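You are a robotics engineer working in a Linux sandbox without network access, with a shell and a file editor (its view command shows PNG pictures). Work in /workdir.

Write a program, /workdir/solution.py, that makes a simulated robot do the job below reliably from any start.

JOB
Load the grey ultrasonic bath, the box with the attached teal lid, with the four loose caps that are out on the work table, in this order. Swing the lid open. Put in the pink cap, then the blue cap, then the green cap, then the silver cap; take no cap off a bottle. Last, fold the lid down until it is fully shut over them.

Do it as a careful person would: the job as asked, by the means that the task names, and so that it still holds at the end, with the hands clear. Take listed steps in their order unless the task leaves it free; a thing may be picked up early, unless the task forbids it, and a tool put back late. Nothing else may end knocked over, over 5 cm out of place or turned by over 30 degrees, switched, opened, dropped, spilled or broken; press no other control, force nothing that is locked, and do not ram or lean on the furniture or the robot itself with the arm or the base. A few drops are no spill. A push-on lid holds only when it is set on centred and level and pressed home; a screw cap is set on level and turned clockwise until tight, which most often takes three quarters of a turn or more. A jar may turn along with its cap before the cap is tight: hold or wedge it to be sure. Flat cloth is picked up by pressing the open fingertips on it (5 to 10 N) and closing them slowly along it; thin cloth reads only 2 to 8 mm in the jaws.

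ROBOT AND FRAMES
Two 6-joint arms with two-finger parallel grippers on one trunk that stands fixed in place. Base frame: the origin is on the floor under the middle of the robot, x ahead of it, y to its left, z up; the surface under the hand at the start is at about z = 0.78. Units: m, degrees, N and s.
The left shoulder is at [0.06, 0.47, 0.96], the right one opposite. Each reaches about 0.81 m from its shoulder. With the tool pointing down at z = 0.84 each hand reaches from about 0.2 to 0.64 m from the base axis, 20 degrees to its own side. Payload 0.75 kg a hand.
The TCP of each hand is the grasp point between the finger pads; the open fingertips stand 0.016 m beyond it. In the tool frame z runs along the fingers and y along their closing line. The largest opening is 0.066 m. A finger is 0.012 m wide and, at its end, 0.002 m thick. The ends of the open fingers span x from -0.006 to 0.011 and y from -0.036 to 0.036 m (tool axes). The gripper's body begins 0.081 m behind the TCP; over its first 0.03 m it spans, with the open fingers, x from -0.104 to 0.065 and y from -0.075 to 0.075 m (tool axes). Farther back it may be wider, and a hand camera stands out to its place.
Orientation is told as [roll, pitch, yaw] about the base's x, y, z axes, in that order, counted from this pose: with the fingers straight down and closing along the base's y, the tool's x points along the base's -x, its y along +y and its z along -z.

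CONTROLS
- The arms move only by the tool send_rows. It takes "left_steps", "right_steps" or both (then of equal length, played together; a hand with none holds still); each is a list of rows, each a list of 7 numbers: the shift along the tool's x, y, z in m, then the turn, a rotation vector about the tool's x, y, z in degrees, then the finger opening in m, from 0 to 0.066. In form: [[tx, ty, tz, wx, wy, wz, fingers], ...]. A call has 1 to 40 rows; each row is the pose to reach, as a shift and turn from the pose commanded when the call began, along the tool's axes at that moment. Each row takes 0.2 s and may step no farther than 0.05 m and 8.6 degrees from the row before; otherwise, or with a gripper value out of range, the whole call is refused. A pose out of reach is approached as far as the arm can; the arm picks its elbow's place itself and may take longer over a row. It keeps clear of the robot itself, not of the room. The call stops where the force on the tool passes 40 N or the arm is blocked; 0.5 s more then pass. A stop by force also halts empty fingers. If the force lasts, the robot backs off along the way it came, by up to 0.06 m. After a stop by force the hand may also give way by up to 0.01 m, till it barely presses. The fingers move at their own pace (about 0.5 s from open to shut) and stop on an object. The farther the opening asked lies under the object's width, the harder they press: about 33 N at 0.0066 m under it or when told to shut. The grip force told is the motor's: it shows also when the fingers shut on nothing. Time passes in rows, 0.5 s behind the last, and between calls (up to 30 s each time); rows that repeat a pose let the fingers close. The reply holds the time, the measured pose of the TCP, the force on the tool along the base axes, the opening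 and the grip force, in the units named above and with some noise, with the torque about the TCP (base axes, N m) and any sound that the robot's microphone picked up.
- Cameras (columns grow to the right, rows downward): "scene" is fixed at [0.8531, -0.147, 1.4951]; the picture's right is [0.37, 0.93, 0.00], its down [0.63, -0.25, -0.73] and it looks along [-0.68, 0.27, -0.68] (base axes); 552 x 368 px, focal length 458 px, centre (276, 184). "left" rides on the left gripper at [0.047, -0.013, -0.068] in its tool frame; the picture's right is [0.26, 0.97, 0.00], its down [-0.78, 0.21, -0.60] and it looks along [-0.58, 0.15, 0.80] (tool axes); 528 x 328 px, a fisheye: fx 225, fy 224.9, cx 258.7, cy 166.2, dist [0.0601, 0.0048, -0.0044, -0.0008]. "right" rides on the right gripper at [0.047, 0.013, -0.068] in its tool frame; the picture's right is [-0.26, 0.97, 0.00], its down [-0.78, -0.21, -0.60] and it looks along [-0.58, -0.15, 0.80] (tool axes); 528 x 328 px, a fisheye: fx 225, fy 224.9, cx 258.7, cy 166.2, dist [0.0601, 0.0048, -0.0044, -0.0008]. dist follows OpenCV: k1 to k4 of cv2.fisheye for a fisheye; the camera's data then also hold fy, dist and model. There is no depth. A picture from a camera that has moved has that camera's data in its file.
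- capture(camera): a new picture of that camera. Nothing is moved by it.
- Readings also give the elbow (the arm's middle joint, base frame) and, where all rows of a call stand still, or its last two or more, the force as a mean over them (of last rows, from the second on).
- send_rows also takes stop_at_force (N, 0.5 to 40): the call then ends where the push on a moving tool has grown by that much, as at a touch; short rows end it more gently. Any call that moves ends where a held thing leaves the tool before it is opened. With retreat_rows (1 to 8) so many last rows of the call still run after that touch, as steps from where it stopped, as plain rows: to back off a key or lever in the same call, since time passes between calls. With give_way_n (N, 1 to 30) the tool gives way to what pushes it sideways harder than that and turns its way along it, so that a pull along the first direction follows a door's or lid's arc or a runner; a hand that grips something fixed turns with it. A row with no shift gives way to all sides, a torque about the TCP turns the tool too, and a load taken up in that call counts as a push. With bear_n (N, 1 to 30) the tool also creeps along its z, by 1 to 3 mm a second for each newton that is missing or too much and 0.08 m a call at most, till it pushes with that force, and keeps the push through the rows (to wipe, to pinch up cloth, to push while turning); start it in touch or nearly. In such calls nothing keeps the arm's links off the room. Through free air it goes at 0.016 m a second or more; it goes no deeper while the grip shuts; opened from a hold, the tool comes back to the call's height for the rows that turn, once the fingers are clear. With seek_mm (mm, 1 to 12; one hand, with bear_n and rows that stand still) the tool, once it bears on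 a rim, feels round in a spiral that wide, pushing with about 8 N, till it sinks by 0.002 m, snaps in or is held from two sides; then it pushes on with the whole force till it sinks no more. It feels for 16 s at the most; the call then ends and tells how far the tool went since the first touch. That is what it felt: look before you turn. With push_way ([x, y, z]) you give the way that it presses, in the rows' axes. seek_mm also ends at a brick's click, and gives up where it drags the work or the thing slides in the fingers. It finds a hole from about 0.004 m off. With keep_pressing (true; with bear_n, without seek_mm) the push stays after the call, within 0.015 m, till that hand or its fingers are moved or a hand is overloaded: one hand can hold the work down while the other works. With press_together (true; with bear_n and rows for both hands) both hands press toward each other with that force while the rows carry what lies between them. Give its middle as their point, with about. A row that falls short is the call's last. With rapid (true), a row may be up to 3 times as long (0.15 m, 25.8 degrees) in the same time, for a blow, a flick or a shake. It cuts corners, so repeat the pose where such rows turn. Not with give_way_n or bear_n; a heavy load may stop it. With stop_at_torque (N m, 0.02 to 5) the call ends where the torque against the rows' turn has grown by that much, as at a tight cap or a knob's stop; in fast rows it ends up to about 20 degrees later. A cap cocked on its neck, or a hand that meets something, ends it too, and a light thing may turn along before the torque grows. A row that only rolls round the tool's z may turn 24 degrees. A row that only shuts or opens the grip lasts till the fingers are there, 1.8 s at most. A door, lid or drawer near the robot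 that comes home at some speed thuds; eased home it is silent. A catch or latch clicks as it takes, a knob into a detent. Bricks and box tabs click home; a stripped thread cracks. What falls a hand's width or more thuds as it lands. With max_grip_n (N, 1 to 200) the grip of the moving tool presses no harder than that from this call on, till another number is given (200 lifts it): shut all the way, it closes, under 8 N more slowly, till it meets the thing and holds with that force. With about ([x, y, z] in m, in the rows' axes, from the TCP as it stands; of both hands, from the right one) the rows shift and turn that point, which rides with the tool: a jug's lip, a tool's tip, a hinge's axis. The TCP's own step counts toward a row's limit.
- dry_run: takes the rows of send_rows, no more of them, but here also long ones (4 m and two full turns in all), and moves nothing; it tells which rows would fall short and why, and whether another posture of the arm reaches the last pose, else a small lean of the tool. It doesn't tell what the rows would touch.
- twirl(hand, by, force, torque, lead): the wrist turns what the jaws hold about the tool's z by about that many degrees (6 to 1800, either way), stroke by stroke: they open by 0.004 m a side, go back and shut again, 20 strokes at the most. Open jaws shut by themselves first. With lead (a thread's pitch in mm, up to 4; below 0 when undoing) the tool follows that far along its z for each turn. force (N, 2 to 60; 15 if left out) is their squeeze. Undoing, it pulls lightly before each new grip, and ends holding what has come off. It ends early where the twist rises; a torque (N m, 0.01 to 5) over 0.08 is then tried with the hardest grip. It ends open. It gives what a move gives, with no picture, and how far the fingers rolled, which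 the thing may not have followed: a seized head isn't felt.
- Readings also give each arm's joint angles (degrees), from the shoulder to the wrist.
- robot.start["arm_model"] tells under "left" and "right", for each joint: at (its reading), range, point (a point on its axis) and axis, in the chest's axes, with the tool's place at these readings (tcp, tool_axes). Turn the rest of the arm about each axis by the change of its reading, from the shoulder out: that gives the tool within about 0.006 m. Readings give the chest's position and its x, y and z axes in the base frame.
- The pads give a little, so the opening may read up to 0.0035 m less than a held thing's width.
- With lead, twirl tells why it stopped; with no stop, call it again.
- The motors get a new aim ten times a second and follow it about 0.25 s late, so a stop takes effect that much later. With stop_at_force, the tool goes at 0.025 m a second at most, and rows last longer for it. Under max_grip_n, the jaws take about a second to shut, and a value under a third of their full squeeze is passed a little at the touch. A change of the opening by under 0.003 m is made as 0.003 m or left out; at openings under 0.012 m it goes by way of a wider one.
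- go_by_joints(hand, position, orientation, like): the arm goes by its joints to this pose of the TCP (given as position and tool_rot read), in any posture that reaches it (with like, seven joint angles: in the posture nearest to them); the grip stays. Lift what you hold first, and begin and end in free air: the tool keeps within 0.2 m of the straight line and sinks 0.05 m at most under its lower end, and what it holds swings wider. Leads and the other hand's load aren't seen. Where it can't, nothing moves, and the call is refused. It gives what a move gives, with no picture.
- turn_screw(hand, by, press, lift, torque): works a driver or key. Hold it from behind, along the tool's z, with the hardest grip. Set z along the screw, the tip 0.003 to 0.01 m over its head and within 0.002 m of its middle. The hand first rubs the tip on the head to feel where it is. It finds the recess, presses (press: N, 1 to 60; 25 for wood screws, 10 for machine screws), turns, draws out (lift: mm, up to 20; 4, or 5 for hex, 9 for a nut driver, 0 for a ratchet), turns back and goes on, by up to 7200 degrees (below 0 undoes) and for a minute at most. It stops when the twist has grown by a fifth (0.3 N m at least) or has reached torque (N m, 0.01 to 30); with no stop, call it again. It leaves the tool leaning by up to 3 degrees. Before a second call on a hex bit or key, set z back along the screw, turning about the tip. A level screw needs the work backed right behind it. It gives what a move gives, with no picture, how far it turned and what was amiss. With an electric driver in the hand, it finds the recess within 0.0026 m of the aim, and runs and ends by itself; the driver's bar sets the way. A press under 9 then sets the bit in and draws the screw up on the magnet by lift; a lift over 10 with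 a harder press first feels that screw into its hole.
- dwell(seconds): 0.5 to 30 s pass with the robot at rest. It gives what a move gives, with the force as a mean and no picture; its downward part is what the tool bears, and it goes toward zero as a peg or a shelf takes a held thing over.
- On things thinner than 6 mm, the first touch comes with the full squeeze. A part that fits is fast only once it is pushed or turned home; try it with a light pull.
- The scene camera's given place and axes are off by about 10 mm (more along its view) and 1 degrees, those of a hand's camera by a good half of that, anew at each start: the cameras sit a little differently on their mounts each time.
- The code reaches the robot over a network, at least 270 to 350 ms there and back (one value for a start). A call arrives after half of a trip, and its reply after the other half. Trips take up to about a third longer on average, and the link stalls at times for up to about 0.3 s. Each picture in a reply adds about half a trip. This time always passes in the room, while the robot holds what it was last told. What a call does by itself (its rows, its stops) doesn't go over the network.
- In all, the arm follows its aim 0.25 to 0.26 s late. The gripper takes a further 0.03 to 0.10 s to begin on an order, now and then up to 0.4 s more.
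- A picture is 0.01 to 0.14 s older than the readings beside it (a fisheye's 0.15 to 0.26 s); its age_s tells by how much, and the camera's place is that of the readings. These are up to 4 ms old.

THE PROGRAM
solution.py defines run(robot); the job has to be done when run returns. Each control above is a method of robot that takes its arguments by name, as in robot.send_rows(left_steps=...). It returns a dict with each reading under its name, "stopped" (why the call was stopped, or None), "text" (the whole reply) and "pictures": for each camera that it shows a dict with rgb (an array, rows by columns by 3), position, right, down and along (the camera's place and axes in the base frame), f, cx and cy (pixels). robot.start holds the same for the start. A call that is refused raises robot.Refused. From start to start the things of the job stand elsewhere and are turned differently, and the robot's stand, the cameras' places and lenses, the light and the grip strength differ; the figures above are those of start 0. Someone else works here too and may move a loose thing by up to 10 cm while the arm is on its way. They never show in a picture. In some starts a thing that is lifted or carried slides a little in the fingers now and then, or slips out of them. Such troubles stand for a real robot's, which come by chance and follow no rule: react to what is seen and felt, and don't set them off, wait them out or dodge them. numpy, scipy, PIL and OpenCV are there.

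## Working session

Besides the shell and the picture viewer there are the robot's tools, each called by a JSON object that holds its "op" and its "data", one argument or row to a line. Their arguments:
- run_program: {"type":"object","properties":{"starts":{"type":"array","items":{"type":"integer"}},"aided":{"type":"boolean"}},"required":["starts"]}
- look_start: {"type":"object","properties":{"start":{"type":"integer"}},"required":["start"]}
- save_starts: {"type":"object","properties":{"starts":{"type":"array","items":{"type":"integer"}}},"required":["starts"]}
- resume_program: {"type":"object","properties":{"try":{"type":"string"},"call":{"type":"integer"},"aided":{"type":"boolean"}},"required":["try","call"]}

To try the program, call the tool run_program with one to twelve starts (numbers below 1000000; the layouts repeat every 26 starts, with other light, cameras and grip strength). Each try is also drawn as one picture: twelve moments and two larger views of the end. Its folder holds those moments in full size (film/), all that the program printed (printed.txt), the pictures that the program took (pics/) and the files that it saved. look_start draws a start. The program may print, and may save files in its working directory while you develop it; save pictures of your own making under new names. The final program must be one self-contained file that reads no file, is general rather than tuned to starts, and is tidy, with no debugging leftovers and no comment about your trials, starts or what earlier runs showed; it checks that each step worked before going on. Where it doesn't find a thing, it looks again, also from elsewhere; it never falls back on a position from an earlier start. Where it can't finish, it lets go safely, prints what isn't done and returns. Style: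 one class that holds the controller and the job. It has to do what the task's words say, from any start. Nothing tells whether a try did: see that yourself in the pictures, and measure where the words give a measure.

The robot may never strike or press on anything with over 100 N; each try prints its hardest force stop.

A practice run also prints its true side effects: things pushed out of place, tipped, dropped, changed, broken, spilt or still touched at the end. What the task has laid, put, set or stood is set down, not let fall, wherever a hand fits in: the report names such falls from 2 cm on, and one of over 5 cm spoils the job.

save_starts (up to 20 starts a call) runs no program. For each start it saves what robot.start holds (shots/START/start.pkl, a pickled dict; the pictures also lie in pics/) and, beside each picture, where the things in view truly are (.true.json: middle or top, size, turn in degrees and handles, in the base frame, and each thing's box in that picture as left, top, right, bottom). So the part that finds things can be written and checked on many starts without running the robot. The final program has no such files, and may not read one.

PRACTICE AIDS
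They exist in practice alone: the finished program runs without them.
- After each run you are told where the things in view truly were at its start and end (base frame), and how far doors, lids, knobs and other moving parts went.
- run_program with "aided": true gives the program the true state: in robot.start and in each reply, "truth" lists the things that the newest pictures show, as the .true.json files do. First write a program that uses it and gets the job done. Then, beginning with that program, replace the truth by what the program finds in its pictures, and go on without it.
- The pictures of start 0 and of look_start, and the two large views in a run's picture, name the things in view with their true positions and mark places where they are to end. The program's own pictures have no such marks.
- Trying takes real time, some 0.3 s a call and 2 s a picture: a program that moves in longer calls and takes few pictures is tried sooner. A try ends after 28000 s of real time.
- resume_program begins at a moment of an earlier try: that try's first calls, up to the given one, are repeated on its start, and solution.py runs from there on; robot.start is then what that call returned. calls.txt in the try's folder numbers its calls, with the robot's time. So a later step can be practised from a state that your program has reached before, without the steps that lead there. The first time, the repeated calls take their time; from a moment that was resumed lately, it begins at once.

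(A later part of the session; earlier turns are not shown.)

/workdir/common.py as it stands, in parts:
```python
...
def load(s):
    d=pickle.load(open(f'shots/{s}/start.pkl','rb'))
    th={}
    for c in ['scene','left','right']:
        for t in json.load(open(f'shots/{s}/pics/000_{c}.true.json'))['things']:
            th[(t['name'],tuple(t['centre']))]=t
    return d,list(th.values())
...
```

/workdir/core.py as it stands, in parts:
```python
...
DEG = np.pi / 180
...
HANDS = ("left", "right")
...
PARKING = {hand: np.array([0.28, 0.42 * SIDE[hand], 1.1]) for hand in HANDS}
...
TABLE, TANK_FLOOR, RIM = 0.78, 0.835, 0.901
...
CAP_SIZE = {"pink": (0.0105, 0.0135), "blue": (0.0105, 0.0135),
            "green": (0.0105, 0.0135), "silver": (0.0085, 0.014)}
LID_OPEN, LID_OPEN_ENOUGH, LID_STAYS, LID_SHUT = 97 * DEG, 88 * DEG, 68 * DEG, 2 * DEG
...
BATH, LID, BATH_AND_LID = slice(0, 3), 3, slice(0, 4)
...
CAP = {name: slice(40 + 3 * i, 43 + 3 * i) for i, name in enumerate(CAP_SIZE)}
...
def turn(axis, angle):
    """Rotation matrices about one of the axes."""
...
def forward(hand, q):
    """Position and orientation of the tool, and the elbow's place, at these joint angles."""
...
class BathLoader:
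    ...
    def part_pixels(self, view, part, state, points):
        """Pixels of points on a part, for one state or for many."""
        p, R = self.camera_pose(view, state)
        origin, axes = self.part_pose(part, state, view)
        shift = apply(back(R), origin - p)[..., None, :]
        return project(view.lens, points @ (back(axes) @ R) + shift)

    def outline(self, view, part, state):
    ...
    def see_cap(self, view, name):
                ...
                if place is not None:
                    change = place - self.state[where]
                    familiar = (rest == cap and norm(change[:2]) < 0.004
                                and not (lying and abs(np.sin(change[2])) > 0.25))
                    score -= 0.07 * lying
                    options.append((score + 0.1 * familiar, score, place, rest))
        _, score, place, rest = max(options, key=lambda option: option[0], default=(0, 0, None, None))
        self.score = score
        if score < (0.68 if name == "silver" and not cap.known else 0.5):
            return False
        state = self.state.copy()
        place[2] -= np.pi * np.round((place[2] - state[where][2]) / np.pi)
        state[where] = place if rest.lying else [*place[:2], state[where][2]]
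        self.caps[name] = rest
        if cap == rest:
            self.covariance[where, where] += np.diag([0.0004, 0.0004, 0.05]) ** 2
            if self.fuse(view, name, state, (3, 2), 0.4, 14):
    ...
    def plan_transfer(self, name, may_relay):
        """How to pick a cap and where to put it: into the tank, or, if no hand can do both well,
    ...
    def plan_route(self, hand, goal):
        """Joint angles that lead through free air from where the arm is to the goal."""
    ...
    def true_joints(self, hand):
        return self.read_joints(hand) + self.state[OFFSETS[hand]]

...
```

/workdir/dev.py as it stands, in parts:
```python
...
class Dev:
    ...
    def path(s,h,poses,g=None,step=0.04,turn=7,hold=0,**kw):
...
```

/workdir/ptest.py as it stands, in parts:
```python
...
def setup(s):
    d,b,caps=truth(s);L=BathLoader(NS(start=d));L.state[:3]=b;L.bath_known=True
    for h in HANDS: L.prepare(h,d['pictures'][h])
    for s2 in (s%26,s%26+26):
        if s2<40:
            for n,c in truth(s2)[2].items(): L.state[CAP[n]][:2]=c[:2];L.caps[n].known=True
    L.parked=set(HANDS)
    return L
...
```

```bash
cd /workdir && sed -n 860,1302p core.py
```

```text
                extra += 4 * np.exp(-(apart / (0.03 if floor == TANK_FLOOR else 0.06)) ** 2)
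                extra += (np.maximum(0.029 - apart, 0) / 0.0015) ** 2
            away = vector(0, 0, upward) - (1 - upward[:, None]) * R[..., Z]
            p = (centre - offset)[:, None] + rising * (away / away[:, 2:])[:, None]
            tips = p[:, -1, Z] + (R @ [PAD_X, 0, 0.016])[:, Z] - floor
            return p, R[:, None], None, extra + UNSAFE * (tips < 0.004)

        area = [(-0.052, 0.052), (-0.022, 0.022)] if floor == TANK_FLOOR else [(0.29, 0.55), (-0.25, 0.25)]
        ranges = area + [(0.001, 0.012), (-np.pi, np.pi), (-55 * DEG, 55 * DEG), (-35 * DEG, 35 * DEG), (0, 1)]
        move = self.search(hand, shape, ranges, 2 * radius + 0.007, (name, "floor", "load"), tries=8000)
        move.floor, move.taker = floor, taker
        return move

    def hold_of(self, name, q, hand):
        """A cap's centre and axis in the tool once the fingers have shut on it at these joints."""
        p, R, _ = forward(hand, q)
        centre, axes = self.part_pose(name, self.state)
        return (centre - p) @ R * [1, 0, 1], unit(axes[:, Z] @ R * [1, 0, 1])

    def plan_transfer(self, name, may_relay):
        """How to pick a cap and where to put it: into the tank, or, if no hand can do both well,
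        on the table for the hand that reaches best into the tank."""
        puts = {hand: self.plan_put(hand, name) for hand in HANDS}
        picks = {hand: self.plan_pick(hand, name, puts[hand].choice[4]) for hand in HANDS}
        options = []
        for hand in HANDS:
            if max(picks[hand].cost, puts[hand].cost) < UNSAFE:
                put = self.plan_put(hand, name, self.hold_of(name, picks[hand].path[-1], hand))
                options.append((picks[hand].cost + put.cost, picks[hand], put))
        taker = min(HANDS, key=lambda hand: puts[hand].cost)
        relay_cost = puts[taker].cost + RELAY_COST
        if may_relay and all(option[0] > relay_cost for option in options):
            giver = min(HANDS, key=lambda hand: picks[hand].cost)
            take = self.plan_pick(giver, name, self.plan_put(giver, name, taker=taker).choice[4])
            put = self.plan_put(giver, name, self.hold_of(name, take.path[-1], giver), taker)
            options.append((relay_cost + take.cost + put.cost / 2, take, put))
        options = [option for option in options if max(option[1].cost, option[2].cost) < UNSAFE]
        return min(options, key=lambda option: option[0])[1:] if options else None

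    def plan_route(self, hand, goal):
        """Joint angles that lead through free air from where the arm is to the goal."""
        start = self.true_joints(hand)
        shares = np.linspace(0, 1, 9)[1:, None]

        def corners(rows):
            thirds = np.linspace(start, goal, 4)
            return thirds + np.pad(rows.reshape(-1, 2, 6), ((0, 0), (1, 1), (0, 0)))

        def cost(rows):
            a = corners(rows)
            path = (a[:, :-1, None] + shares * np.diff(a, axis=1)[:, :, None]).reshape(len(a), -1, 6)[:, :-1]
            free = self.clearances(hand, path, self.opening(hand), np.array(self.state[LID]), ())
            read = a[:, 1:3] - self.state[OFFSETS[hand]]
            beyond = np.maximum(np.maximum(LOWEST - read, read - HIGHEST), 0).sum((1, 2))
            crowding = (np.maximum(0.04 - free, 0) / 0.01) ** 2
            return (crowding.sum(2).mean(1) + crowding.max((1, 2)) + norm(rows) + 1000 * beyond
                    + UNSAFE * (free[:, 2:-2].min((1, 2)) < 0.005))

        straight = np.zeros((1, 12))
        if cost(straight)[0] < 1.5:
            return goal[None]
        spread = np.tile([10, 14, 14, 20, 15, 30], 2) * DEG
        for tries in (100, 600):
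            detours = self.rng.normal(size=(tries, 12)) * spread * self.rng.uniform(0, 1.5, (tries, 1))
            best, worst = evolve(self.rng, cost, np.vstack([straight, detours]), spread / 2, 6, 50)
            if worst < 10:
                break
        if worst >= UNSAFE:
            raise RuntimeError(f"no free way for the {hand} arm")
        return corners(best[None])[0, 1:]

    # ------------------------------------------------------------------------ moving

    def read_joints(self, hand):
        return inverse(hand, *self.tool_reading(hand))

    def true_joints(self, hand):
        return self.read_joints(hand) + self.state[OFFSETS[hand]]

    def opening(self, hand):
        return self.reading[f"{hand}_finger_gap"]

    def follow(self, hand, path, pace=1.0, free=True):
        """Drive through these true joint angles; whether the arm got there. Each joint is led by
        the lag that friction gives it in its direction, which is learnt on free moves."""
        start = self.read_joints(hand)
        goals = np.vstack([start, path - self.state[OFFSETS[hand]]])
        goals = subdivide(hand, goals, 0.025 * pace, 5 * DEG * pace)
        bounds, lags = self.lag[hand], [start - self.command[hand]]
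        for step in np.diff(goals, axis=0):
            lags.append(np.clip(lags[-1] - 25 * step, *bounds))
        commands = subdivide(hand, goals - lags, 0.045, 8 * DEG)[1:]
        for part in np.array_split(commands, len(commands) // 21 + 1):
            origin, axes, _ = forward(hand, self.command[hand])
            p, R, _ = forward(hand, np.vstack([part, part[-1]]))
            turns = Rotation.from_matrix(axes.T @ R).as_rotvec(degrees=True)
            rows = np.c_[(p - origin) @ axes, turns, np.full(len(p), self.gap[hand])]
            self.reading = self.robot.send_rows(**{f"{hand}_steps": rows.tolist()})
            self.stance[hand] = self.true_joints(hand)
            lag = self.read_joints(hand) - part[-1]
            if self.reading["stopped"]:
                self.command[hand] = self.read_joints(hand)
                self.adrift.add(hand)
                return False
            self.command[hand] = part[-1]
        if free:
            learnt = np.where(bounds == lags[-1], lag, bounds)
            learnt = np.array([np.minimum(learnt[0], lag), np.maximum(learnt[1], lag)])
            self.lag[hand] = np.clip(learnt, SAG - 2 * FRICTION - DEG, SAG + 2 * FRICTION + DEG)
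        return True

    def reach(self, hand, path, tolerance=0.0015):
        """Follow a short path slowly, then correct till the tool is at its end."""
        arrived = self.follow(hand, path, 0.45)
        for _ in range(3):
            now = self.true_joints(hand)
            if not arrived or self.miss(hand, path[-1]) < tolerance:
                break
            arrived = self.follow(hand, np.where(np.abs(path[-1:] - now) > 0.08 * DEG, path[-1:], now))
        return arrived and self.miss(hand, path[-1]) < tolerance + 0.005

    def miss(self, hand, q):
        return norm(forward(hand, self.true_joints(hand))[0] - forward(hand, q)[0])

    def grip(self, hand, gap, force=CAP_FORCE):
        """Move the fingers alone; gives the opening at which they come to rest."""
        self.gap[hand] = gap
        rows = [[0, 0, 0, 0, 0, 0, gap]] * 2
        self.reading = self.robot.send_rows(**{f"{hand}_steps": rows}, max_grip_n=force)
        return self.opening(hand)

    def travel(self, hand, goal):
        return self.follow(hand, self.plan_route(hand, goal))

    def park(self, hand):
        """Bring a hand to its place aside; there its commanded pose is known again after a stop."""
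        joints = inverse(hand, PARKING[hand], DOWN)
        if self.stance[hand] is not None:
            for _ in range(3):
                if self.travel(hand, joints + self.state[OFFSETS[hand]]):
                    break
            else:
                raise RuntimeError(f"the {hand} arm is held up")
        if hand in self.adrift:
            self.reading = self.robot.go_by_joints(hand=hand, position=PARKING[hand].tolist(),
                                                   orientation=[0, 0, 0])
            self.command[hand] = joints
            self.lag[hand] = np.array([SAG - FRICTION, SAG + FRICTION])
            self.adrift.discard(hand)
        self.stance[hand] = None

    def call_up(self, hand):
        """Make ready for this hand to work alone."""
        self.park(OTHER[hand])
        if hand in self.adrift:
            self.park(hand)

    def back_out(self, move):
        """Leave along a move's way in, from wherever the hand has got to."""
        nearest = np.argmin([self.miss(move.hand, q) for q in move.path])
        for _ in range(3):
            if self.follow(move.hand, move.path[max(nearest - 1, 0)::-1], 0.6, False):
                return
            nearest = np.argmin([self.miss(move.hand, q) for q in move.path])

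    # ------------------------------------------------------------------------ the job

    def inspect(self, hand, targets, distance, sought=(), wish=None):
        """Look at these points with a hand's camera; gives what was seen."""
        self.call_up(hand)
        move = self.plan_view(hand, targets, distance, wish)
        if move.cost >= UNSAFE:
            return set()
        self.gap[hand] = WIDE_OPEN
        self.travel(hand, move.path[0])
        return self.look(hand, sought)

    def lid_corners(self):
        origin, axes = lid_pose(self.state)
        corners = LID_CENTRE + LID_HALF * [[1, 1, 0], [1, -1, 0], [-1, 1, 0], [-1, -1, 0]]
        return origin + corners @ axes.T

    def calibrate(self):
        """Learn each camera's mount from the fingertips, find the bath, and learn each arm's
        errors from views of the lid in postures that differ as much as they can."""
        for hand in HANDS:
            self.park(hand)
        for hand in HANDS:
            for gap in (0.03, WIDE_OPEN):
                self.grip(hand, gap)
                view = self.capture(hand)
                self.fuse(view, "fingers", self.match(view, "fingers"), (5, 3, 2), 0.6, 30)
        self.look("scene", ("pink", "blue", "green"))
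        for hand, ahead in zip(2 * HANDS, (0.42, 0.42, 0.52, 0.52)):
            if not self.bath_known:
                self.inspect(hand, np.array([[ahead, 0.05 * SIDE[hand], RIM]]), 0.33)
        if not self.bath_known:
            raise RuntimeError("the bath was not found")
        for hand in HANDS:
            postures, good = [], 0

            def novelty(q, eye):
                return sum(8 * np.exp(-(norm((q - old) * [2, 2, 1.5, 1, 1, 0.6]) / (75 * DEG)) ** 2)
                           for old in postures)

            while good < 5 and len(postures) < 9:
                good += "lid" in self.inspect(hand, self.lid_corners(), 0.22, CAP_SIZE, novelty)
                postures.append(self.true_joints(hand))
            if good < 3:
                raise RuntimeError(f"the {hand} camera did not make out the lid")

    def measure_lid(self, hand):
        """Find the lid's angle and the bath's place again after the lid was handled."""
        postures = []

        def facing(q, eye):
            origin, axes = lid_pose(self.state)
            slant = np.abs(unit(eye - origin - axes @ LID_CENTRE) @ axes[:, Z])
            return (20 * np.maximum(0.7 - slant, 0) ** 2 + 0.5 * norm(q - self.true_joints(hand))
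                    + sum(6 * np.exp(-(norm(q - old) / (40 * DEG)) ** 2) for old in postures))

        views = "lid" in self.look("scene")
        for _ in range(4):
            views += 2 * ("lid" in self.inspect(hand, self.lid_corners(), 0.22, wish=facing))
            postures.append(self.true_joints(hand))
            if views >= 3:
                break
        if not views:
            raise RuntimeError("the lid was not seen")

    def lid_moved(self, angle, doubt):
        self.state[LID] = angle
        self.forget(slice(LID, LID + 1), [doubt])
        self.covariance[BATH, BATH] += np.diag([0.002, 0.002, 1.0 * DEG]) ** 2

    def take_lid(self, leg):
        """Pinch the lid at the beginning of a leg; whether it is held."""
        hand = leg.hand
        self.gap[hand] = WIDE_OPEN
        if not self.travel(hand, leg.path[0]):
            return False
        self.look(hand)
        self.grip(hand, LID_GAP)
        if self.refresh(leg) and self.reach(hand, leg.path[:2], 0.003) and self.reach(hand, leg.path[2:3]):
            width = self.grip(hand, 0.0, LID_FORCE)
            if width < 0.012 and (leg.hold == "edge" or width > 0.003):
                return True
        self.leave_lid(hand)
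        return False

    def leave_lid(self, hand):
        self.grip(hand, LID_GAP - 0.004)
        p, R, _ = forward(hand, self.true_joints(hand))
        path = inverse(hand, p - np.array([[0.025], [0.055]]) * R[:, Z], R)
        self.follow(hand, np.clip(path, LOWEST - 3 * DEG, HIGHEST + 3 * DEG), 0.5, False)

    def carry_lid(self, leg, path, end):
        arrived = self.follow(leg.hand, path, 0.4, False)
        self.lid_moved(end, (5 if arrived else 40) * DEG)
        return arrived

    def swing_lid(self, end):
        """One attempt to swing the lid to an angle; gives the hand that had it last."""
        for hand in HANDS:
            self.park(hand)
        start, holder = self.state[LID], None
        for leg in self.plan_swing(end):
            if holder:
                self.look("scene")
                leg = self.plan_leg(leg.hand, leg.hold, end)
            if leg.cost >= UNSAFE or not self.take_lid(leg):
                if holder:
                    self.carry_lid(holder, holder.path[-4:1:-1], start)
                break
            if holder:
                self.leave_lid(holder.hand)
                self.park(holder.hand)
            holder = leg
            if not self.carry_lid(leg, leg.path[3:-2], leg.end):
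                break
        if holder:
            self.leave_lid(holder.hand)
        return (holder or leg).hand

    def set_lid(self, end, done):
        """Swing the lid till the pictures show that it is where it should be."""
        for _ in range(4):
            if done(self.state[LID]):
                return
            self.measure_lid(self.swing_lid(end))
        if not done(self.state[LID]):
            raise RuntimeError(f"the lid stays at {self.state[LID] / DEG:.0f} degrees")

    def find_cap(self, name):
        """Search for a cap: from the fixed camera, then all over the table and in the tank."""
        spots = [vector(*self.state[:2], TANK_FLOOR)]
        spots += [vector(*self.state[:2], TABLE) + turn(Z, self.state[2]) @ [x, y, 0]
                  for x, y in ((0.14, 0), (-0.14, 0), (0, 0.12), (0, -0.11))]
        spots += [vector(x, y, TABLE) for x in (0.32, 0.45, 0.58) for y in (-0.32, -0.17, 0.17, 0.32)]
        spots.sort(key=lambda spot: norm(spot - self.cap_centre(name)))
        patch = 0.02 * np.array([[1, 1, 0], [1, -1, 0], [-1, 1, 0], [-1, -1, 0]]) + [0, 0, 0.012]
        if name != "silver":
            self.look("scene", [name])
        for distance in (0.2, 0.16):
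            for spot in spots:
                if self.caps[name].known:
                    return
                hand = min(HANDS, key=lambda hand: self.plan_view(hand, spot + patch, distance).cost)
                self.inspect(hand, spot + patch, distance, [name])
        if not self.caps[name].known:
            raise RuntimeError(f"the {name} cap was not found")

    def cap_stays(self, name, hand):
        """Look at a cap that is about to be taken; whether it still is about where it was."""
        before, lying = self.cap_centre(name), self.caps[name].lying
        if name not in self.look(hand):
            self.caps[name].known = False
            self.look(hand, [name])
        cap = self.caps[name]
        return cap.known and cap.lying == lying and norm(self.cap_centre(name) - before) < 0.012

    def holds_cap(self, hand, name):
        return abs(self.opening(hand) - 2 * CAP_SIZE[name][0] + 0.001) < 0.005

    def pick_cap(self, name, move):
        """Take a cap and lift it; gives its hold in the tool, or None if it isn't held."""
        hand = move.hand
        self.call_up(hand)
        self.gap[hand] = move.gap
        if not (self.travel(hand, move.path[0]) and self.cap_stays(name, hand)):
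            return None
        self.improve(move, move.choice[None], 0.03, 3)
        there = (move.cost < UNSAFE and self.reach(hand, move.path[:-1], 0.003)
                 and self.cap_stays(name, hand) and self.refresh(move) and self.reach(hand, move.path[-1:]))
        hold = self.hold_of(name, self.true_joints(hand), hand)
        if there:
            self.grip(hand, 0.0)
            if self.holds_cap(hand, name):
                self.held = (hand, name)
                self.caps[name].known = False
            else:
                self.grip(hand, move.gap)
        self.back_out(move)
        return hold if self.held else None

    def put_cap(self, name, move):
        """Carry the held cap to a place and set it down; whether it was let go there."""
        hand = move.hand
        if not (self.travel(hand, move.path[0]) and self.holds_cap(hand, name)):
            return False
        self.look(hand)
        there = (self.refresh(move) and self.reach(hand, move.path[:3], 0.002)
                 and self.reach(hand, move.path[3:5], 0.002) and self.reach(hand, move.path[5:], 0.002))
        if there and self.holds_cap(hand, name):
            p, R, _ = forward(hand, self.true_joints(hand))
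            self.grip(hand, move.gap)
            self.held = None
            self.state[CAP[name]][:2] = (p + R @ CAP_GRIP)[:2]
            self.forget(CAP[name], CAP_DOUBT)
            self.caps[name].known, self.caps[name].floor = True, move.floor
        self.back_out(move)
        return not self.held

    def cap_lost(self, hand, name):
        """The cap has left the fingers: it is to be sought from below the hand."""
        self.held = None
        self.caps[name].known = False
        self.state[CAP[name]][:2] = self.tool_reading(hand)[0][:2]
        self.reading = self.robot.dwell(seconds=2)
        self.grip(hand, WIDE_OPEN)

    def deliver(self, name, put, hold):
        """Set the held cap down as planned, trying other ways if that fails; then look at it."""
        hand = put.hand
        taker = put.taker
        for attempt in range(4):
            if not self.holds_cap(hand, name):
                self.cap_lost(hand, name)
                return
            if attempt:
                self.call_up(hand)
                put = self.plan_put(hand, name, hold, taker if attempt < 3 else hand)
            if put.cost < UNSAFE and self.put_cap(name, put):
                break
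        else:
            raise RuntimeError(f"the {name} cap could not be set down")
        self.grip(hand, WIDE_OPEN)
        if name not in self.look(hand):
            centre = self.cap_centre(name)[None]
            self.caps[name].known = name in self.inspect(hand, centre, 0.16)

    def load_cap(self, name):
        """Go on till the pictures show the cap in the tank."""
        relays = 0
        for _ in range(12):
            if not self.caps[name].known:
                self.find_cap(name)
            if self.caps[name].floor == TANK_FLOOR:
                return
            for hand in HANDS:
                self.park(hand)
            plan = self.plan_transfer(name, relays < 3)
            if plan is None:
                self.caps[name].known = False
                continue
            take, put = plan
            hold = self.pick_cap(name, take)
            if hold is not None:
                relays += put.floor == TABLE
                self.deliver(name, put, hold)
        raise RuntimeError(f"the {name} cap could not be brought into the tank")

    def give_up(self):
        """Set down what is held, and take the hands away."""
        try:
            if self.held:
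                hand, name = self.held
                self.put_cap(name, self.plan_put(hand, name, taker=hand))
            for hand in HANDS:
                if not self.held and self.gap[hand] == 0:
                    self.leave_lid(hand)
                self.park(hand)
        except (RuntimeError, self.robot.Refused) as error:
            print(f"The hands stay where they are: {error}")

    def run(self):
        steps = [("find the bath", self.calibrate),
                 ("open the lid", lambda: self.set_lid(LID_OPEN, lambda angle: angle > LID_OPEN_ENOUGH))]
        steps += [(f"put in the {name} cap", lambda name=name: self.load_cap(name)) for name in CAP_SIZE]
        steps += [("shut the lid", lambda: self.set_lid(0.0, lambda angle: angle < LID_SHUT)),
                  ("clear the hands", lambda: [self.park(hand) for hand in HANDS])]
        for number, (_, step) in enumerate(steps):
            try:
                step()
            except (RuntimeError, self.robot.Refused) as error:
                self.give_up()
                print(f"Stopped: {error}. Not done: {', '.join(text for text, _ in steps[number:])}.")
                return
        print("The four caps are in the bath and its lid is shut.")


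def run(robot):
    BathLoader(robot).run()
```

```bash
cd /workdir && cat vtest.py | head -40; cat ptest.py | head -40; cat mont.py show.py; python3 -c "
import json;d=json.load(open('shots/0/pics/000_scene.true.json')) if 0 else None
" ; ls shots/0 shots/0/pics 2>/dev/null; ls runs
```

```text
import pickle,sys,time,numpy as np,cv2,common,fitpose,core
from core import *
from types import SimpleNamespace as NS
np.set_printoptions(precision=3,suppress=True,linewidth=200)
def truth(s):
    d,T=common.load(s);W=fitpose.world(T);caps={k:v for k,v in W[2].items()}
    for t in T:
        if t['name']=='roll-on cap': caps['silver']=np.array(t['centre'])
    return d,np.array([W[0][0],W[0][1],np.arctan2(W[1][1,0],W[1][0,0])]),caps
if __name__=='__main__':
  for s in range(40):
    d,b,caps=truth(s);L=BathLoader(NS(start=d));t=time.time()
    v=L.prepare('scene',d['pictures']['scene']);ok=L.see_lid(v);e=L.state[:3]-b;e[2]=(e[2]+np.pi)%(2*np.pi)-np.pi
    out=[]
    for n in CAP_SIZE:
        p,sc=L.spot_cap(v,n,NS(lying=False,floor=TABLE),WORK_AREA)
        out.append(f"{n} {sc:.2f} "+('-' if p is None or n not in caps else f"{norm(p[:2]-caps[n][:2]-e[:2])*1000:.0f}"))
    print(s,ok,L.note,(e*[1000,1000,57.3]).round(1),out,round(time.time()-t,1))
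from vtest import *
def setup(s):
    d,b,caps=truth(s);L=BathLoader(NS(start=d));L.state[:3]=b;L.bath_known=True
    for h in HANDS: L.prepare(h,d['pictures'][h])
    for s2 in (s%26,s%26+26):
        if s2<40:
            for n,c in truth(s2)[2].items(): L.state[CAP[n]][:2]=c[:2];L.caps[n].known=True
    L.parked=set(HANDS)
    return L
if __name__=='__main__':
  for s in (map(int,sys.argv[1:]) if len(sys.argv)>1 else range(26)):
    L=setup(s);t=time.time();legs=L.plan_swing(LID_OPEN)
    print(s,L.state[:2].round(2),round(L.state[2]/DEG),[(l.hand,l.hold,round(l.end/DEG)) for l in legs],round(time.time()-t,1))
    for n in L.note: print('    ',' + '.join(' '.join(map(str,l)) for l in n))
import sys,pickle,numpy as np,cv2
from PIL import Image
def mont(ims,cols):
    h=max(i.shape[0] for i in ims);w=max(i.shape[1] for i in ims)
    rows=(len(ims)+cols-1)//cols
    o=np.zeros((rows*h,cols*w,3),np.uint8)
    for k,i in enumerate(ims):
        o[k//cols*h:k//cols*h+i.shape[0],k%cols*w:k%cols*w+i.shape[1]]=i
    return o
if __name__=='__main__':
  for cam in ['scene','left','right']:
    for g in range(0,36,9):
        ims=[]
        for s in range(g,g+9):
            im=pickle.load(open(f'shots/{s}/start.pkl','rb'))['pictures'][cam]['rgb'].copy()
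            cv2.putText(im,str(s),(5,20),0,0.7,(255,0,0),2)
            ims.append(im)
        Image.fromarray(mont(ims,3)).save(f'v/{cam}_{g}.png')
import sys,pickle,numpy as np,cv2
from PIL import Image
from mont import mont
log=pickle.load(open(sys.argv[1]+'/log.pkl','rb'))
idx=[int(a) for a in sys.argv[3:]] or range(len(log))
ims=[]
for i in idx:
    for c,p in log[i]['pictures'].items():
        im=p['rgb'].copy();cv2.putText(im,f'{i} {c}',(5,20),0,0.6,(255,0,0),2);ims.append(im)
Image.fromarray(mont(ims,int(sys.argv[2]))).save('v/a.png')
shots/0:
pics
start.pkl

shots/0/pics:
000_left.json
000_left.png
000_left.true.json
000_right.json
000_right.png
000_right.true.json
000_scene.json
000_scene.png
000_scene.true.json
003_start5
004_start5
005_start5
006_start2
007_start2
008_start2
009_start13
009_start19
009_start2
009_start6
009_start9
010_start2
010_start28
011_start2
011_start28
012_start6
012_start8
```

```bash
cd /workdir && cat shots/0/pics/000_scene.true.json | python3 -c "
import json,sys
d=json.load(sys.stdin)
for t in (d if isinstance(d,list) else d.get('things',d)): print(t)
"; cat common.py; sed -n 1,40p fitpose.py
```

```text
{'name': 'bath lid', 'centre': [0.43, 0.023, 0.903], 'handles': [[0.426, 0.005, 0.93]], 'moves': 'turns', 'axis': [-0.98, 0.21, 0.0], 'pivot': [0.443, 0.084, 0.901], 'now': -0.0, 'shut_open': [0.0, 100.0], 'box': [235, 210, 320, 307]}
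{'name': 'spray cap', 'centre': [0.49, 0.2, 0.794], 'size': [0.021, 0.021, 0.027], 'yaw': -90.0, 'tilt': 0, 'foot_top_z': [0.78, 0.807], 'box': [372, 280, 385, 297]}
{'name': 'spray cap', 'centre': [0.45, -0.1, 0.794], 'size': [0.021, 0.021, 0.027], 'yaw': -90.0, 'tilt': 0, 'foot_top_z': [0.78, 0.807], 'box': [203, 316, 216, 334]}
{'name': 'spray cap', 'centre': [0.41, 0.2, 0.794], 'size': [0.021, 0.021, 0.027], 'yaw': -90.0, 'tilt': 0, 'foot_top_z': [0.78, 0.807], 'box': [351, 246, 363, 263]}
{'name': 'roll-on cap', 'centre': [0.38, -0.1, 0.794], 'size': [0.017, 0.017, 0.028], 'yaw': -90.0, 'tilt': 0, 'foot_top_z': [0.78, 0.808], 'box': [193, 283, 204, 299]}
{'name': 'bath start button', 'centre': [0.458, -0.043, 0.836], 'handles': [[0.458, -0.045, 0.836]], 'moves': 'slides', 'axis': [0.21, 0.98, 0.0], 'now': -0.0, 'shut_open': [0.0, 0.003], 'box': [240, 297, 244, 311]}
{'name': 'ultrasonic bath', 'centre': [0.431, 0.028, 0.842], 'size': [0.178, 0.12, 0.124], 'yaw': -12.0, 'tilt': 0, 'foot_top_z': [0.78, 0.904], 'box': [235, 216, 321, 343]}
{'name': 'ultrasonic bath cord', 'centre': [0.584, -0.042, 0.791], 'corners': [[0.62, -0.2, 0.813], [0.594, 0.059, 0.783], [0.501, 0.069, 0.805], [0.594, -0.19, 0.81]], 'top_z': 0.813, 'box': [316, 320, 335, 368]}
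import json,pickle,numpy as np,cv2
from scipy.spatial.transform import Rotation as Rot
R0=np.diag([-1.,1,-1])
def rpy(r): return Rot.from_euler('xyz',r,degrees=True).as_matrix()@R0
def load(s):
    d=pickle.load(open(f'shots/{s}/start.pkl','rb'))
    th={}
    for c in ['scene','left','right']:
        for t in json.load(open(f'shots/{s}/pics/000_{c}.true.json'))['things']:
            th[(t['name'],tuple(t['centre']))]=t
    return d,list(th.values())
def camR(p): return np.array([p['right'],p['down'],p['along']]).T
def project(p,X):
    Q=(np.atleast_2d(X)-p['position'])@camR(p)
    if p.get('model')=='fisheye':
        r=np.hypot(Q[:,0],Q[:,1]);t=np.arctan2(r,Q[:,2]);k=p['dist']
        td=t*(1+k[0]*t**2+k[1]*t**4+k[2]*t**6+k[3]*t**8)
        return np.c_[p['f']*td*Q[:,0]/r+p['cx'],p['fy']*td*Q[:,1]/r+p['cy']]
    return np.c_[p['f']*Q[:,0]/Q[:,2]+p['cx'],p['f']*Q[:,1]/Q[:,2]+p['cy']]
import pickle,sys
from vis import *
from kin import *
from scipy.optimize import least_squares
np.set_printoptions(precision=3,suppress=True,linewidth=200)
def box_outline(c,Rb,half,eye):
    """silhouette edges of a box as (A,B)"""
    e=Rb.T@(eye-c);out=[]
    for k in range(3):
        i,j=(k+1)%3,(k+2)%3
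        for si in(-1,1):
            for sj in(-1,1):
                if (si*e[i]>half[i])!=(sj*e[j]>half[j]):
                    a=np.zeros(3);a[i]=si*half[i];a[j]=sj*half[j];b=a.copy();a[k]=-half[k];b[k]=half[k]
                    A,B=c+Rb@a,c+Rb@b
                    out.append((A,B) if np.cross(A-eye,B-eye)@(c-eye)<0 else (B,A))
    return np.array(out)
def teal(v):
    a,b,l=np.moveaxis(v.C,-1,0)
    m=(a>0.14)&(np.abs(b)<0.35*a)&(b<0.08)
    return cv2.morphologyEx(m.astype(np.uint8),cv2.MORPH_OPEN,np.ones((3,3),np.uint8))
def prep(pic,truth):
    v=View(pic);v.teal=teal(v);P,N,O=v.outline(v.teal)
    ok=(O[:,2]>-0.7)&(O[:,0]<0.1);P,N=P[ok],N[ok];v.r=v.ray(P);v.o=unit(v.ray(P+0.1*N)-v.r)
    v.blobs={}
    for n in['pink','blue','green']:
        m=v.mask(n);k,lab,st,ce=cv2.connectedComponentsWithStats(m);v.blobs[n]=[]
        for i in range(1,k):
            if not 20<st[i,4]<1500: continue
            P,N,O=v.outline(lab==i,1)
            if len(P)<12 or (O[:,2]<-0.9).mean()>0.15 or (O[:,0]>0.25).mean()>0.15 or not v.inside(P,6).all(): continue
            v.blobs[n].append((P.min(0)+P.max(0))/2)
    return v
def world(truth):
    T={t['name']:t for t in truth};l=T['bath lid'];piv=np.array(l['pivot']);b=T['ultrasonic bath']
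    yaw=(b['yaw']+((np.degrees(np.arctan2(-l['axis'][1],-l['axis'][0]))-b['yaw']+180)%360-180)*0.6)
    B=Rot.from_euler('z',yaw,degrees=True).as_matrix()
    c=(piv-B@[0,0.060,0]+l['centre']+B@[0,0.002,0]+b['centre']-B@[0,0.003,0]+l['handles'][0]+B@[0,0.02,0])/4;c[2]=0
    caps={}
    for t in truth:
```

```bash
cd /workdir && python3 - <<'E'
s=open('core.py').read()
s=s.replace('''if score < (0.68 if name == "silver" and not cap.known else 0.5):''','''if score < (0.5 if name != "silver" else 0.4 if cap.known else 0.56):''')
open('core.py','w').write(s)
E
cat > devwrap.py <<'E'
import sys,os,time,pickle,traceback
sys.path.insert(0,'/workdir')
import numpy as np,cv2
import core
from core import *
np.set_printoptions(precision=3,suppress=True,linewidth=220)
def fmt(a):
    if isinstance(a,SimpleNamespace):
        if hasattr(a,'cost'): return f"<{a.hand} {getattr(a,'hold','')} c={a.cost:.1f} {a.choice.round(3).tolist()}>"
        if hasattr(a,'camera'): return a.camera
        return str(vars(a))
    if isinstance(a,np.ndarray): return str(a.round(3).tolist()) if a.size<=6 else f'arr{a.shape}'
    if isinstance(a,(list,tuple)): return '['+', '.join(fmt(x) for x in a)+']'
    if callable(a): return 'fn'
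    if isinstance(a,float): return f'{a:.4f}'
    if isinstance(a,dict): return str(list(a))
    return str(a)
class Proxy:
    def __init__(s,robot,dev): s._r=robot;s._d=dev;s.Refused=robot.Refused;s.start=robot.start;s.n=0
    def __getattr__(s,name):
        f=getattr(s._r,name)
        def g(**k):
            s.n+=1
            r=f(**k);s._d.last=r
            if r.get('truth'): s._d.truth=r['truth']
            if r.get('stopped'): s._d.log(f'!! STOPPED {name}: {r["stopped"]}');print('stopped',s.n,r['stopped'])
            txt=r.get('text','')
            for line in txt.split('\n'):
                if any(w in line.lower() for w in('sound','heard','short','reach','thud','click','left the','slid')): s._d.log('   ## '+line[:300])
            s._d.replies.append((s.n,name,k,{a:b for a,b in r.items() if a!='pictures'}))
            return r
        return g
class Dev(BathLoader):
    def __init__(s,robot):
        s.depth=0;s.f=open('trace.txt','w');s.t0=time.time();s.views=[];s.replies=[];s.truth=None;s.last=robot.start;s.notes=[]
        os.makedirs('ov',exist_ok=True)
        super().__init__(Proxy(robot,s))
    def log(s,t):
        s.f.write(f"{s.robot.n:4d} {s.last.get('t',0):6.1f} "+'  '*s.depth+t+'\n');s.f.flush()
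    def capture(s,camera):
        v=super().capture(camera);s.view=v
        s.views.append(dict(n=s.robot.n,camera=camera,lens=v.lens,reading={k:x for k,x in s.reading.items() if k not in('pictures','text')},state=s.state.copy(),cov=s.covariance.copy(),caps={k:dict(vars(c)) for k,c in s.caps.items()},white=dict(s.white),truth=s.truth,held=s.held))
        return v
    def fuse(s,view,part,*a):
        s.note=None;r=super().fuse(view,part,*a);s.notes.append(f"{'+' if r else '-'}{s.note}");return r
    def see_cap(s,view,name):
        s.score=0;r=super().see_cap(view,name);s.notes.append(f"{name}:{s.score:.2f}");return r
    def look(s,camera,sought=()):
        s.notes=[];r=super().look(camera,sought);v=s.view
        im=cv2.resize(v.lens['rgb'],None,fx=2,fy=2,interpolation=cv2.INTER_CUBIC)
        for part,col in [('lid',(255,0,0))]+[(n,(255,255,0) if n in r else (255,0,255)) for n,c in s.caps.items() if c.known]:
            pts,_=s.outline(v,part,s.state)
            for p in s.part_pixels(v,part,s.state,pts):
                if np.isfinite(p).all() and np.abs(p).max()<5000: cv2.circle(im,tuple(int(x) for x in (p*2+0.5).round()),1,col,-1)
        cv2.putText(im,f'{len(s.views)-1} {camera} #{s.robot.n}',(8,30),0,1,(255,0,0),2)
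        cv2.imwrite(f'ov/{len(s.views)-1:03d}.jpg',im[...,::-1],[cv2.IMWRITE_JPEG_QUALITY,88])
        s.views[-1]['after']=s.state.copy();s.views[-1]['caps_after']={k:dict(vars(c)) for k,c in s.caps.items()}
        caps=' '.join(f"{n[0]}{'L' if c.lying else ''}{'T' if c.floor>TABLE else ''}({s.state[CAP[n]][0]:.3f},{s.state[CAP[n]][1]:.3f})" for n,c in s.caps.items() if c.known)
        s.log(f"look[{len(s.views)-1}] {camera} {sorted(r)} bath({s.state[0]:.4f},{s.state[1]:.4f},{s.state[2]/DEG:.1f}) lid {s.state[3]/DEG:.1f} {caps} | "+' '.join(s.notes).replace("'",'').replace(', ',','))
        return r
    def reach(s,hand,path,tolerance=0.0015):
        n=s.robot.n;r=super().reach(hand,path,tolerance)
        d=forward(hand,s.true_joints(hand))[0]-forward(hand,path[-1])[0]
        s.log(f"reach {hand} -> {r} calls {s.robot.n-n} miss {(d*1000).round(1)}");return r
def wrap(name):
    f=getattr(BathLoader,name)
    def g(s,*a,**k):
        s.log(f"{name}({', '.join(fmt(x) for x in a)})");s.depth+=1;t=time.process_time()
        try: r=f(s,*a,**k)
        finally: s.depth-=1
        if r is not None: s.log(f"  = {fmt(r)}")
        return r
    setattr(Dev,name,g)
def quiet(name):
    f=getattr(BathLoader,name)
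    def g(s,*a,**k):
        t=time.process_time();r=f(s,*a,**k)
        s.log(f"{name}({', '.join(fmt(x) for x in a)}) = {fmt(r)} [{time.process_time()-t:.1f}s]");return r
    setattr(Dev,name,g)
for n in 'calibrate measure_lid take_lid leave_lid carry_lid swing_lid set_lid find_cap pick_cap put_cap cap_lost deliver load_cap give_up'.split(): wrap(n)
for n in 'plan_leg plan_pick plan_put plan_transfer grip cap_stays'.split(): quiet(n)
def run(robot):
    d=Dev(robot)
    try: d.run()
    except Exception: print(traceback.format_exc()[-1500:])
    finally:
        pickle.dump(d.views,open('views.pkl','wb'));pickle.dump(d.replies,open('replies.pkl','wb'))
        print(f"calls {d.robot.n} t {d.last.get('t')} real {time.time()-d.t0:.0f} cpu {time.process_time():.0f}")
E
cp solution.py old/probe_solution.py
cat > solution.py <<'E'
import sys
sys.path.insert(0, '/workdir')
from devwrap import run
E
cat > ptest3.py <<'E'
from ptest import *
for s in map(int,sys.argv[1:]):
    L=setup(s);L.state[LID]=LID_OPEN
    from scipy.spatial.transform import Rotation
    for h in HANDS:
        L.reading[f'{h}_position']=PARKING[h].tolist();L.reading[f'{h}_tool_rot']=[0,0,0]
    for n in CAP_SIZE:
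        if not L.caps[n].known: print(s,n,'unknown');continue
        t=time.time();plan=L.plan_transfer(n,True)
        if plan is None: print(s,n,None);continue
        a,b=plan;t1=time.time()
        r=L.plan_route(a.hand,a.path[0])
        print(s,n,a.hand,round(a.cost,1),(a.choice[:3]/DEG).round(),'put',b.floor,round(b.cost,1),b.choice[:3].round(3),(b.choice[3:6]/DEG).round(),len(r),round(t1-t,1),round(time.time()-t1,1))
        L.state[CAP[n]][:2]=L.state[:2]+turn(Z,L.state[2])[:2,:2]@b.choice[:2] if b.floor>TABLE else b.choice[:2];L.caps[n].floor=b.floor
E
export OMP_NUM_THREADS=1 OPENBLAS_NUM_THREADS=1; (python3 ptest3.py 0 2 & python3 ptest3.py 3 10; wait)
```

```text
0 pink left 0.1 [66. 12.  0.] put 0.835 6.4 [0.003 0.011 0.003] [-103.   13.   16.] 1 2.1 0.0
0 blue right 0.1 [-106.   16.   -0.] put 0.835 4.3 [-0.04   0.02   0.005] [-96.  21. -12.] 1 2.3 0.0
0 green left 0.0 [65. -5. -0.] put 0.835 8.2 [-0.023 -0.022  0.005] [-102.   -8.    1.] 3 2.1 0.2
0 silver right 0.1 [-76.  16.  -0.] put 0.835 6.1 [0.037 0.016 0.007] [-101.   16.   12.] 1 2.5 0.0
2 pink left 0.2 [107.  17.   0.] put 0.835 2.0 [0.016 0.017 0.002] [86. 17. -5.] 1 1.6 0.0
2 blue right 0.0 [-69.  -8.   0.] put 0.78 0.1 [ 0.29  -0.018  0.001] [111.  -8.   0.] 3 3.0 0.2
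2 green left 0.2 [108.  17.  -0.] put 0.835 4.4 [-0.041  0.022  0.002] [ 96.  25. -14.] 1 2.1 0.0
2 silver right 0.0 [95. -8. -0.] put 0.835 14.6 [ 0.003 -0.017  0.004] [ 96.  -3. -20.] 1 2.1 0.0
3 pink left 2.0 [107.   9.   3.] put 0.78 1.6 [0.29  0.025 0.005] [41.  7. -7.] 3 3.6 0.3
3 blue right 0.1 [-6. 15. -0.] put 0.835 2.1 [0.025 0.017 0.004] [-94.  17.   6.] 1 1.8 0.0
3 green left 2.0 [-146.  -29.    3.] put 0.78 0.4 [ 0.29  -0.135  0.002] [-114.  -29.    3.] 3 3.7 0.2
3 silver right 0.1 [-32.  16.  -0.] put 0.835 1.5 [-0.026  0.017  0.003] [-94.  17.  -3.] 1 2.3 0.0
10 pink left 0.2 [127.  21.  -0.] put 0.835 3.0 [-0.033  0.021  0.004] [164.  21.  -4.] 1 1.5 0.0
10 blue right 0.3 [-115.   22.   -0.] put 0.835 14.2 [-0.006  0.003  0.007] [-180.   23.  -19.] 1 2.8 0.0
10 green left 0.2 [-180.   17.    0.] put 0.835 5.0 [0.033 0.021 0.005] [163.  17.  13.] 1 1.6 0.0
10 silver right 0.6 [ 15. -33.  -0.] put 0.78 0.0 [0.329 0.116 0.001] [ 27. -33.  -0.] 1 3.0 0.0
```

{"op": "run_program", "data": {
  "starts": [0],
  "aided": true
}}

```text
start 0: the program ran to its end; ended at 502 s after 195 calls; force stops 1, the hardest at 40 N; side effects: none; picture: runs/013_start0/film.png
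truly, at the start (base frame, m): bath lid middle [0.43, 0.023, 0.903], turned to -0.0 degrees (shut 0.0, open 100.0); spray cap middle [0.49, 0.2, 0.794], turned -90.0 degrees; spray cap middle [0.45, -0.1, 0.794], turned -90.0 degrees; spray cap middle [0.41, 0.2, 0.794], turned -90.0 degrees; roll-on cap middle [0.38, -0.1, 0.794], turned -90.0 degrees; bath start button middle [0.458, -0.043, 0.836], slid to -0.0 (shut 0.0, open 0.003); ultrasonic bath middle [0.431, 0.028, 0.842], turned -12.0 degrees; ultrasonic bath cord middle [0.584, -0.042, 0.791]
truly, at the end (base frame, m): bath lid middle [0.43, 0.023, 0.903], turned to -0.0 degrees (shut 0.0, open 100.0); bath top [0.43, 0.025, 0.835], turned -12.0 degrees
truly, parts that move: bath lid turns from 0 (shut) to 100 (open) degrees: -0 at the start, -0 to 97.6 on the way, -0 at the end; bath start button slides from 0 (shut) to 3 (open) mm: -0 at the start, -0 to -0 on the way, -0 at the end
stopped 99 stopped in row 3 (left hand): the force on the tool passed its limit at 40 N (the readings are from after the stop); the commanded pose is now the measured one
The four caps are in the bath and its lid is shut.
calls 195 t 501.4 real 906 cpu 29
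```

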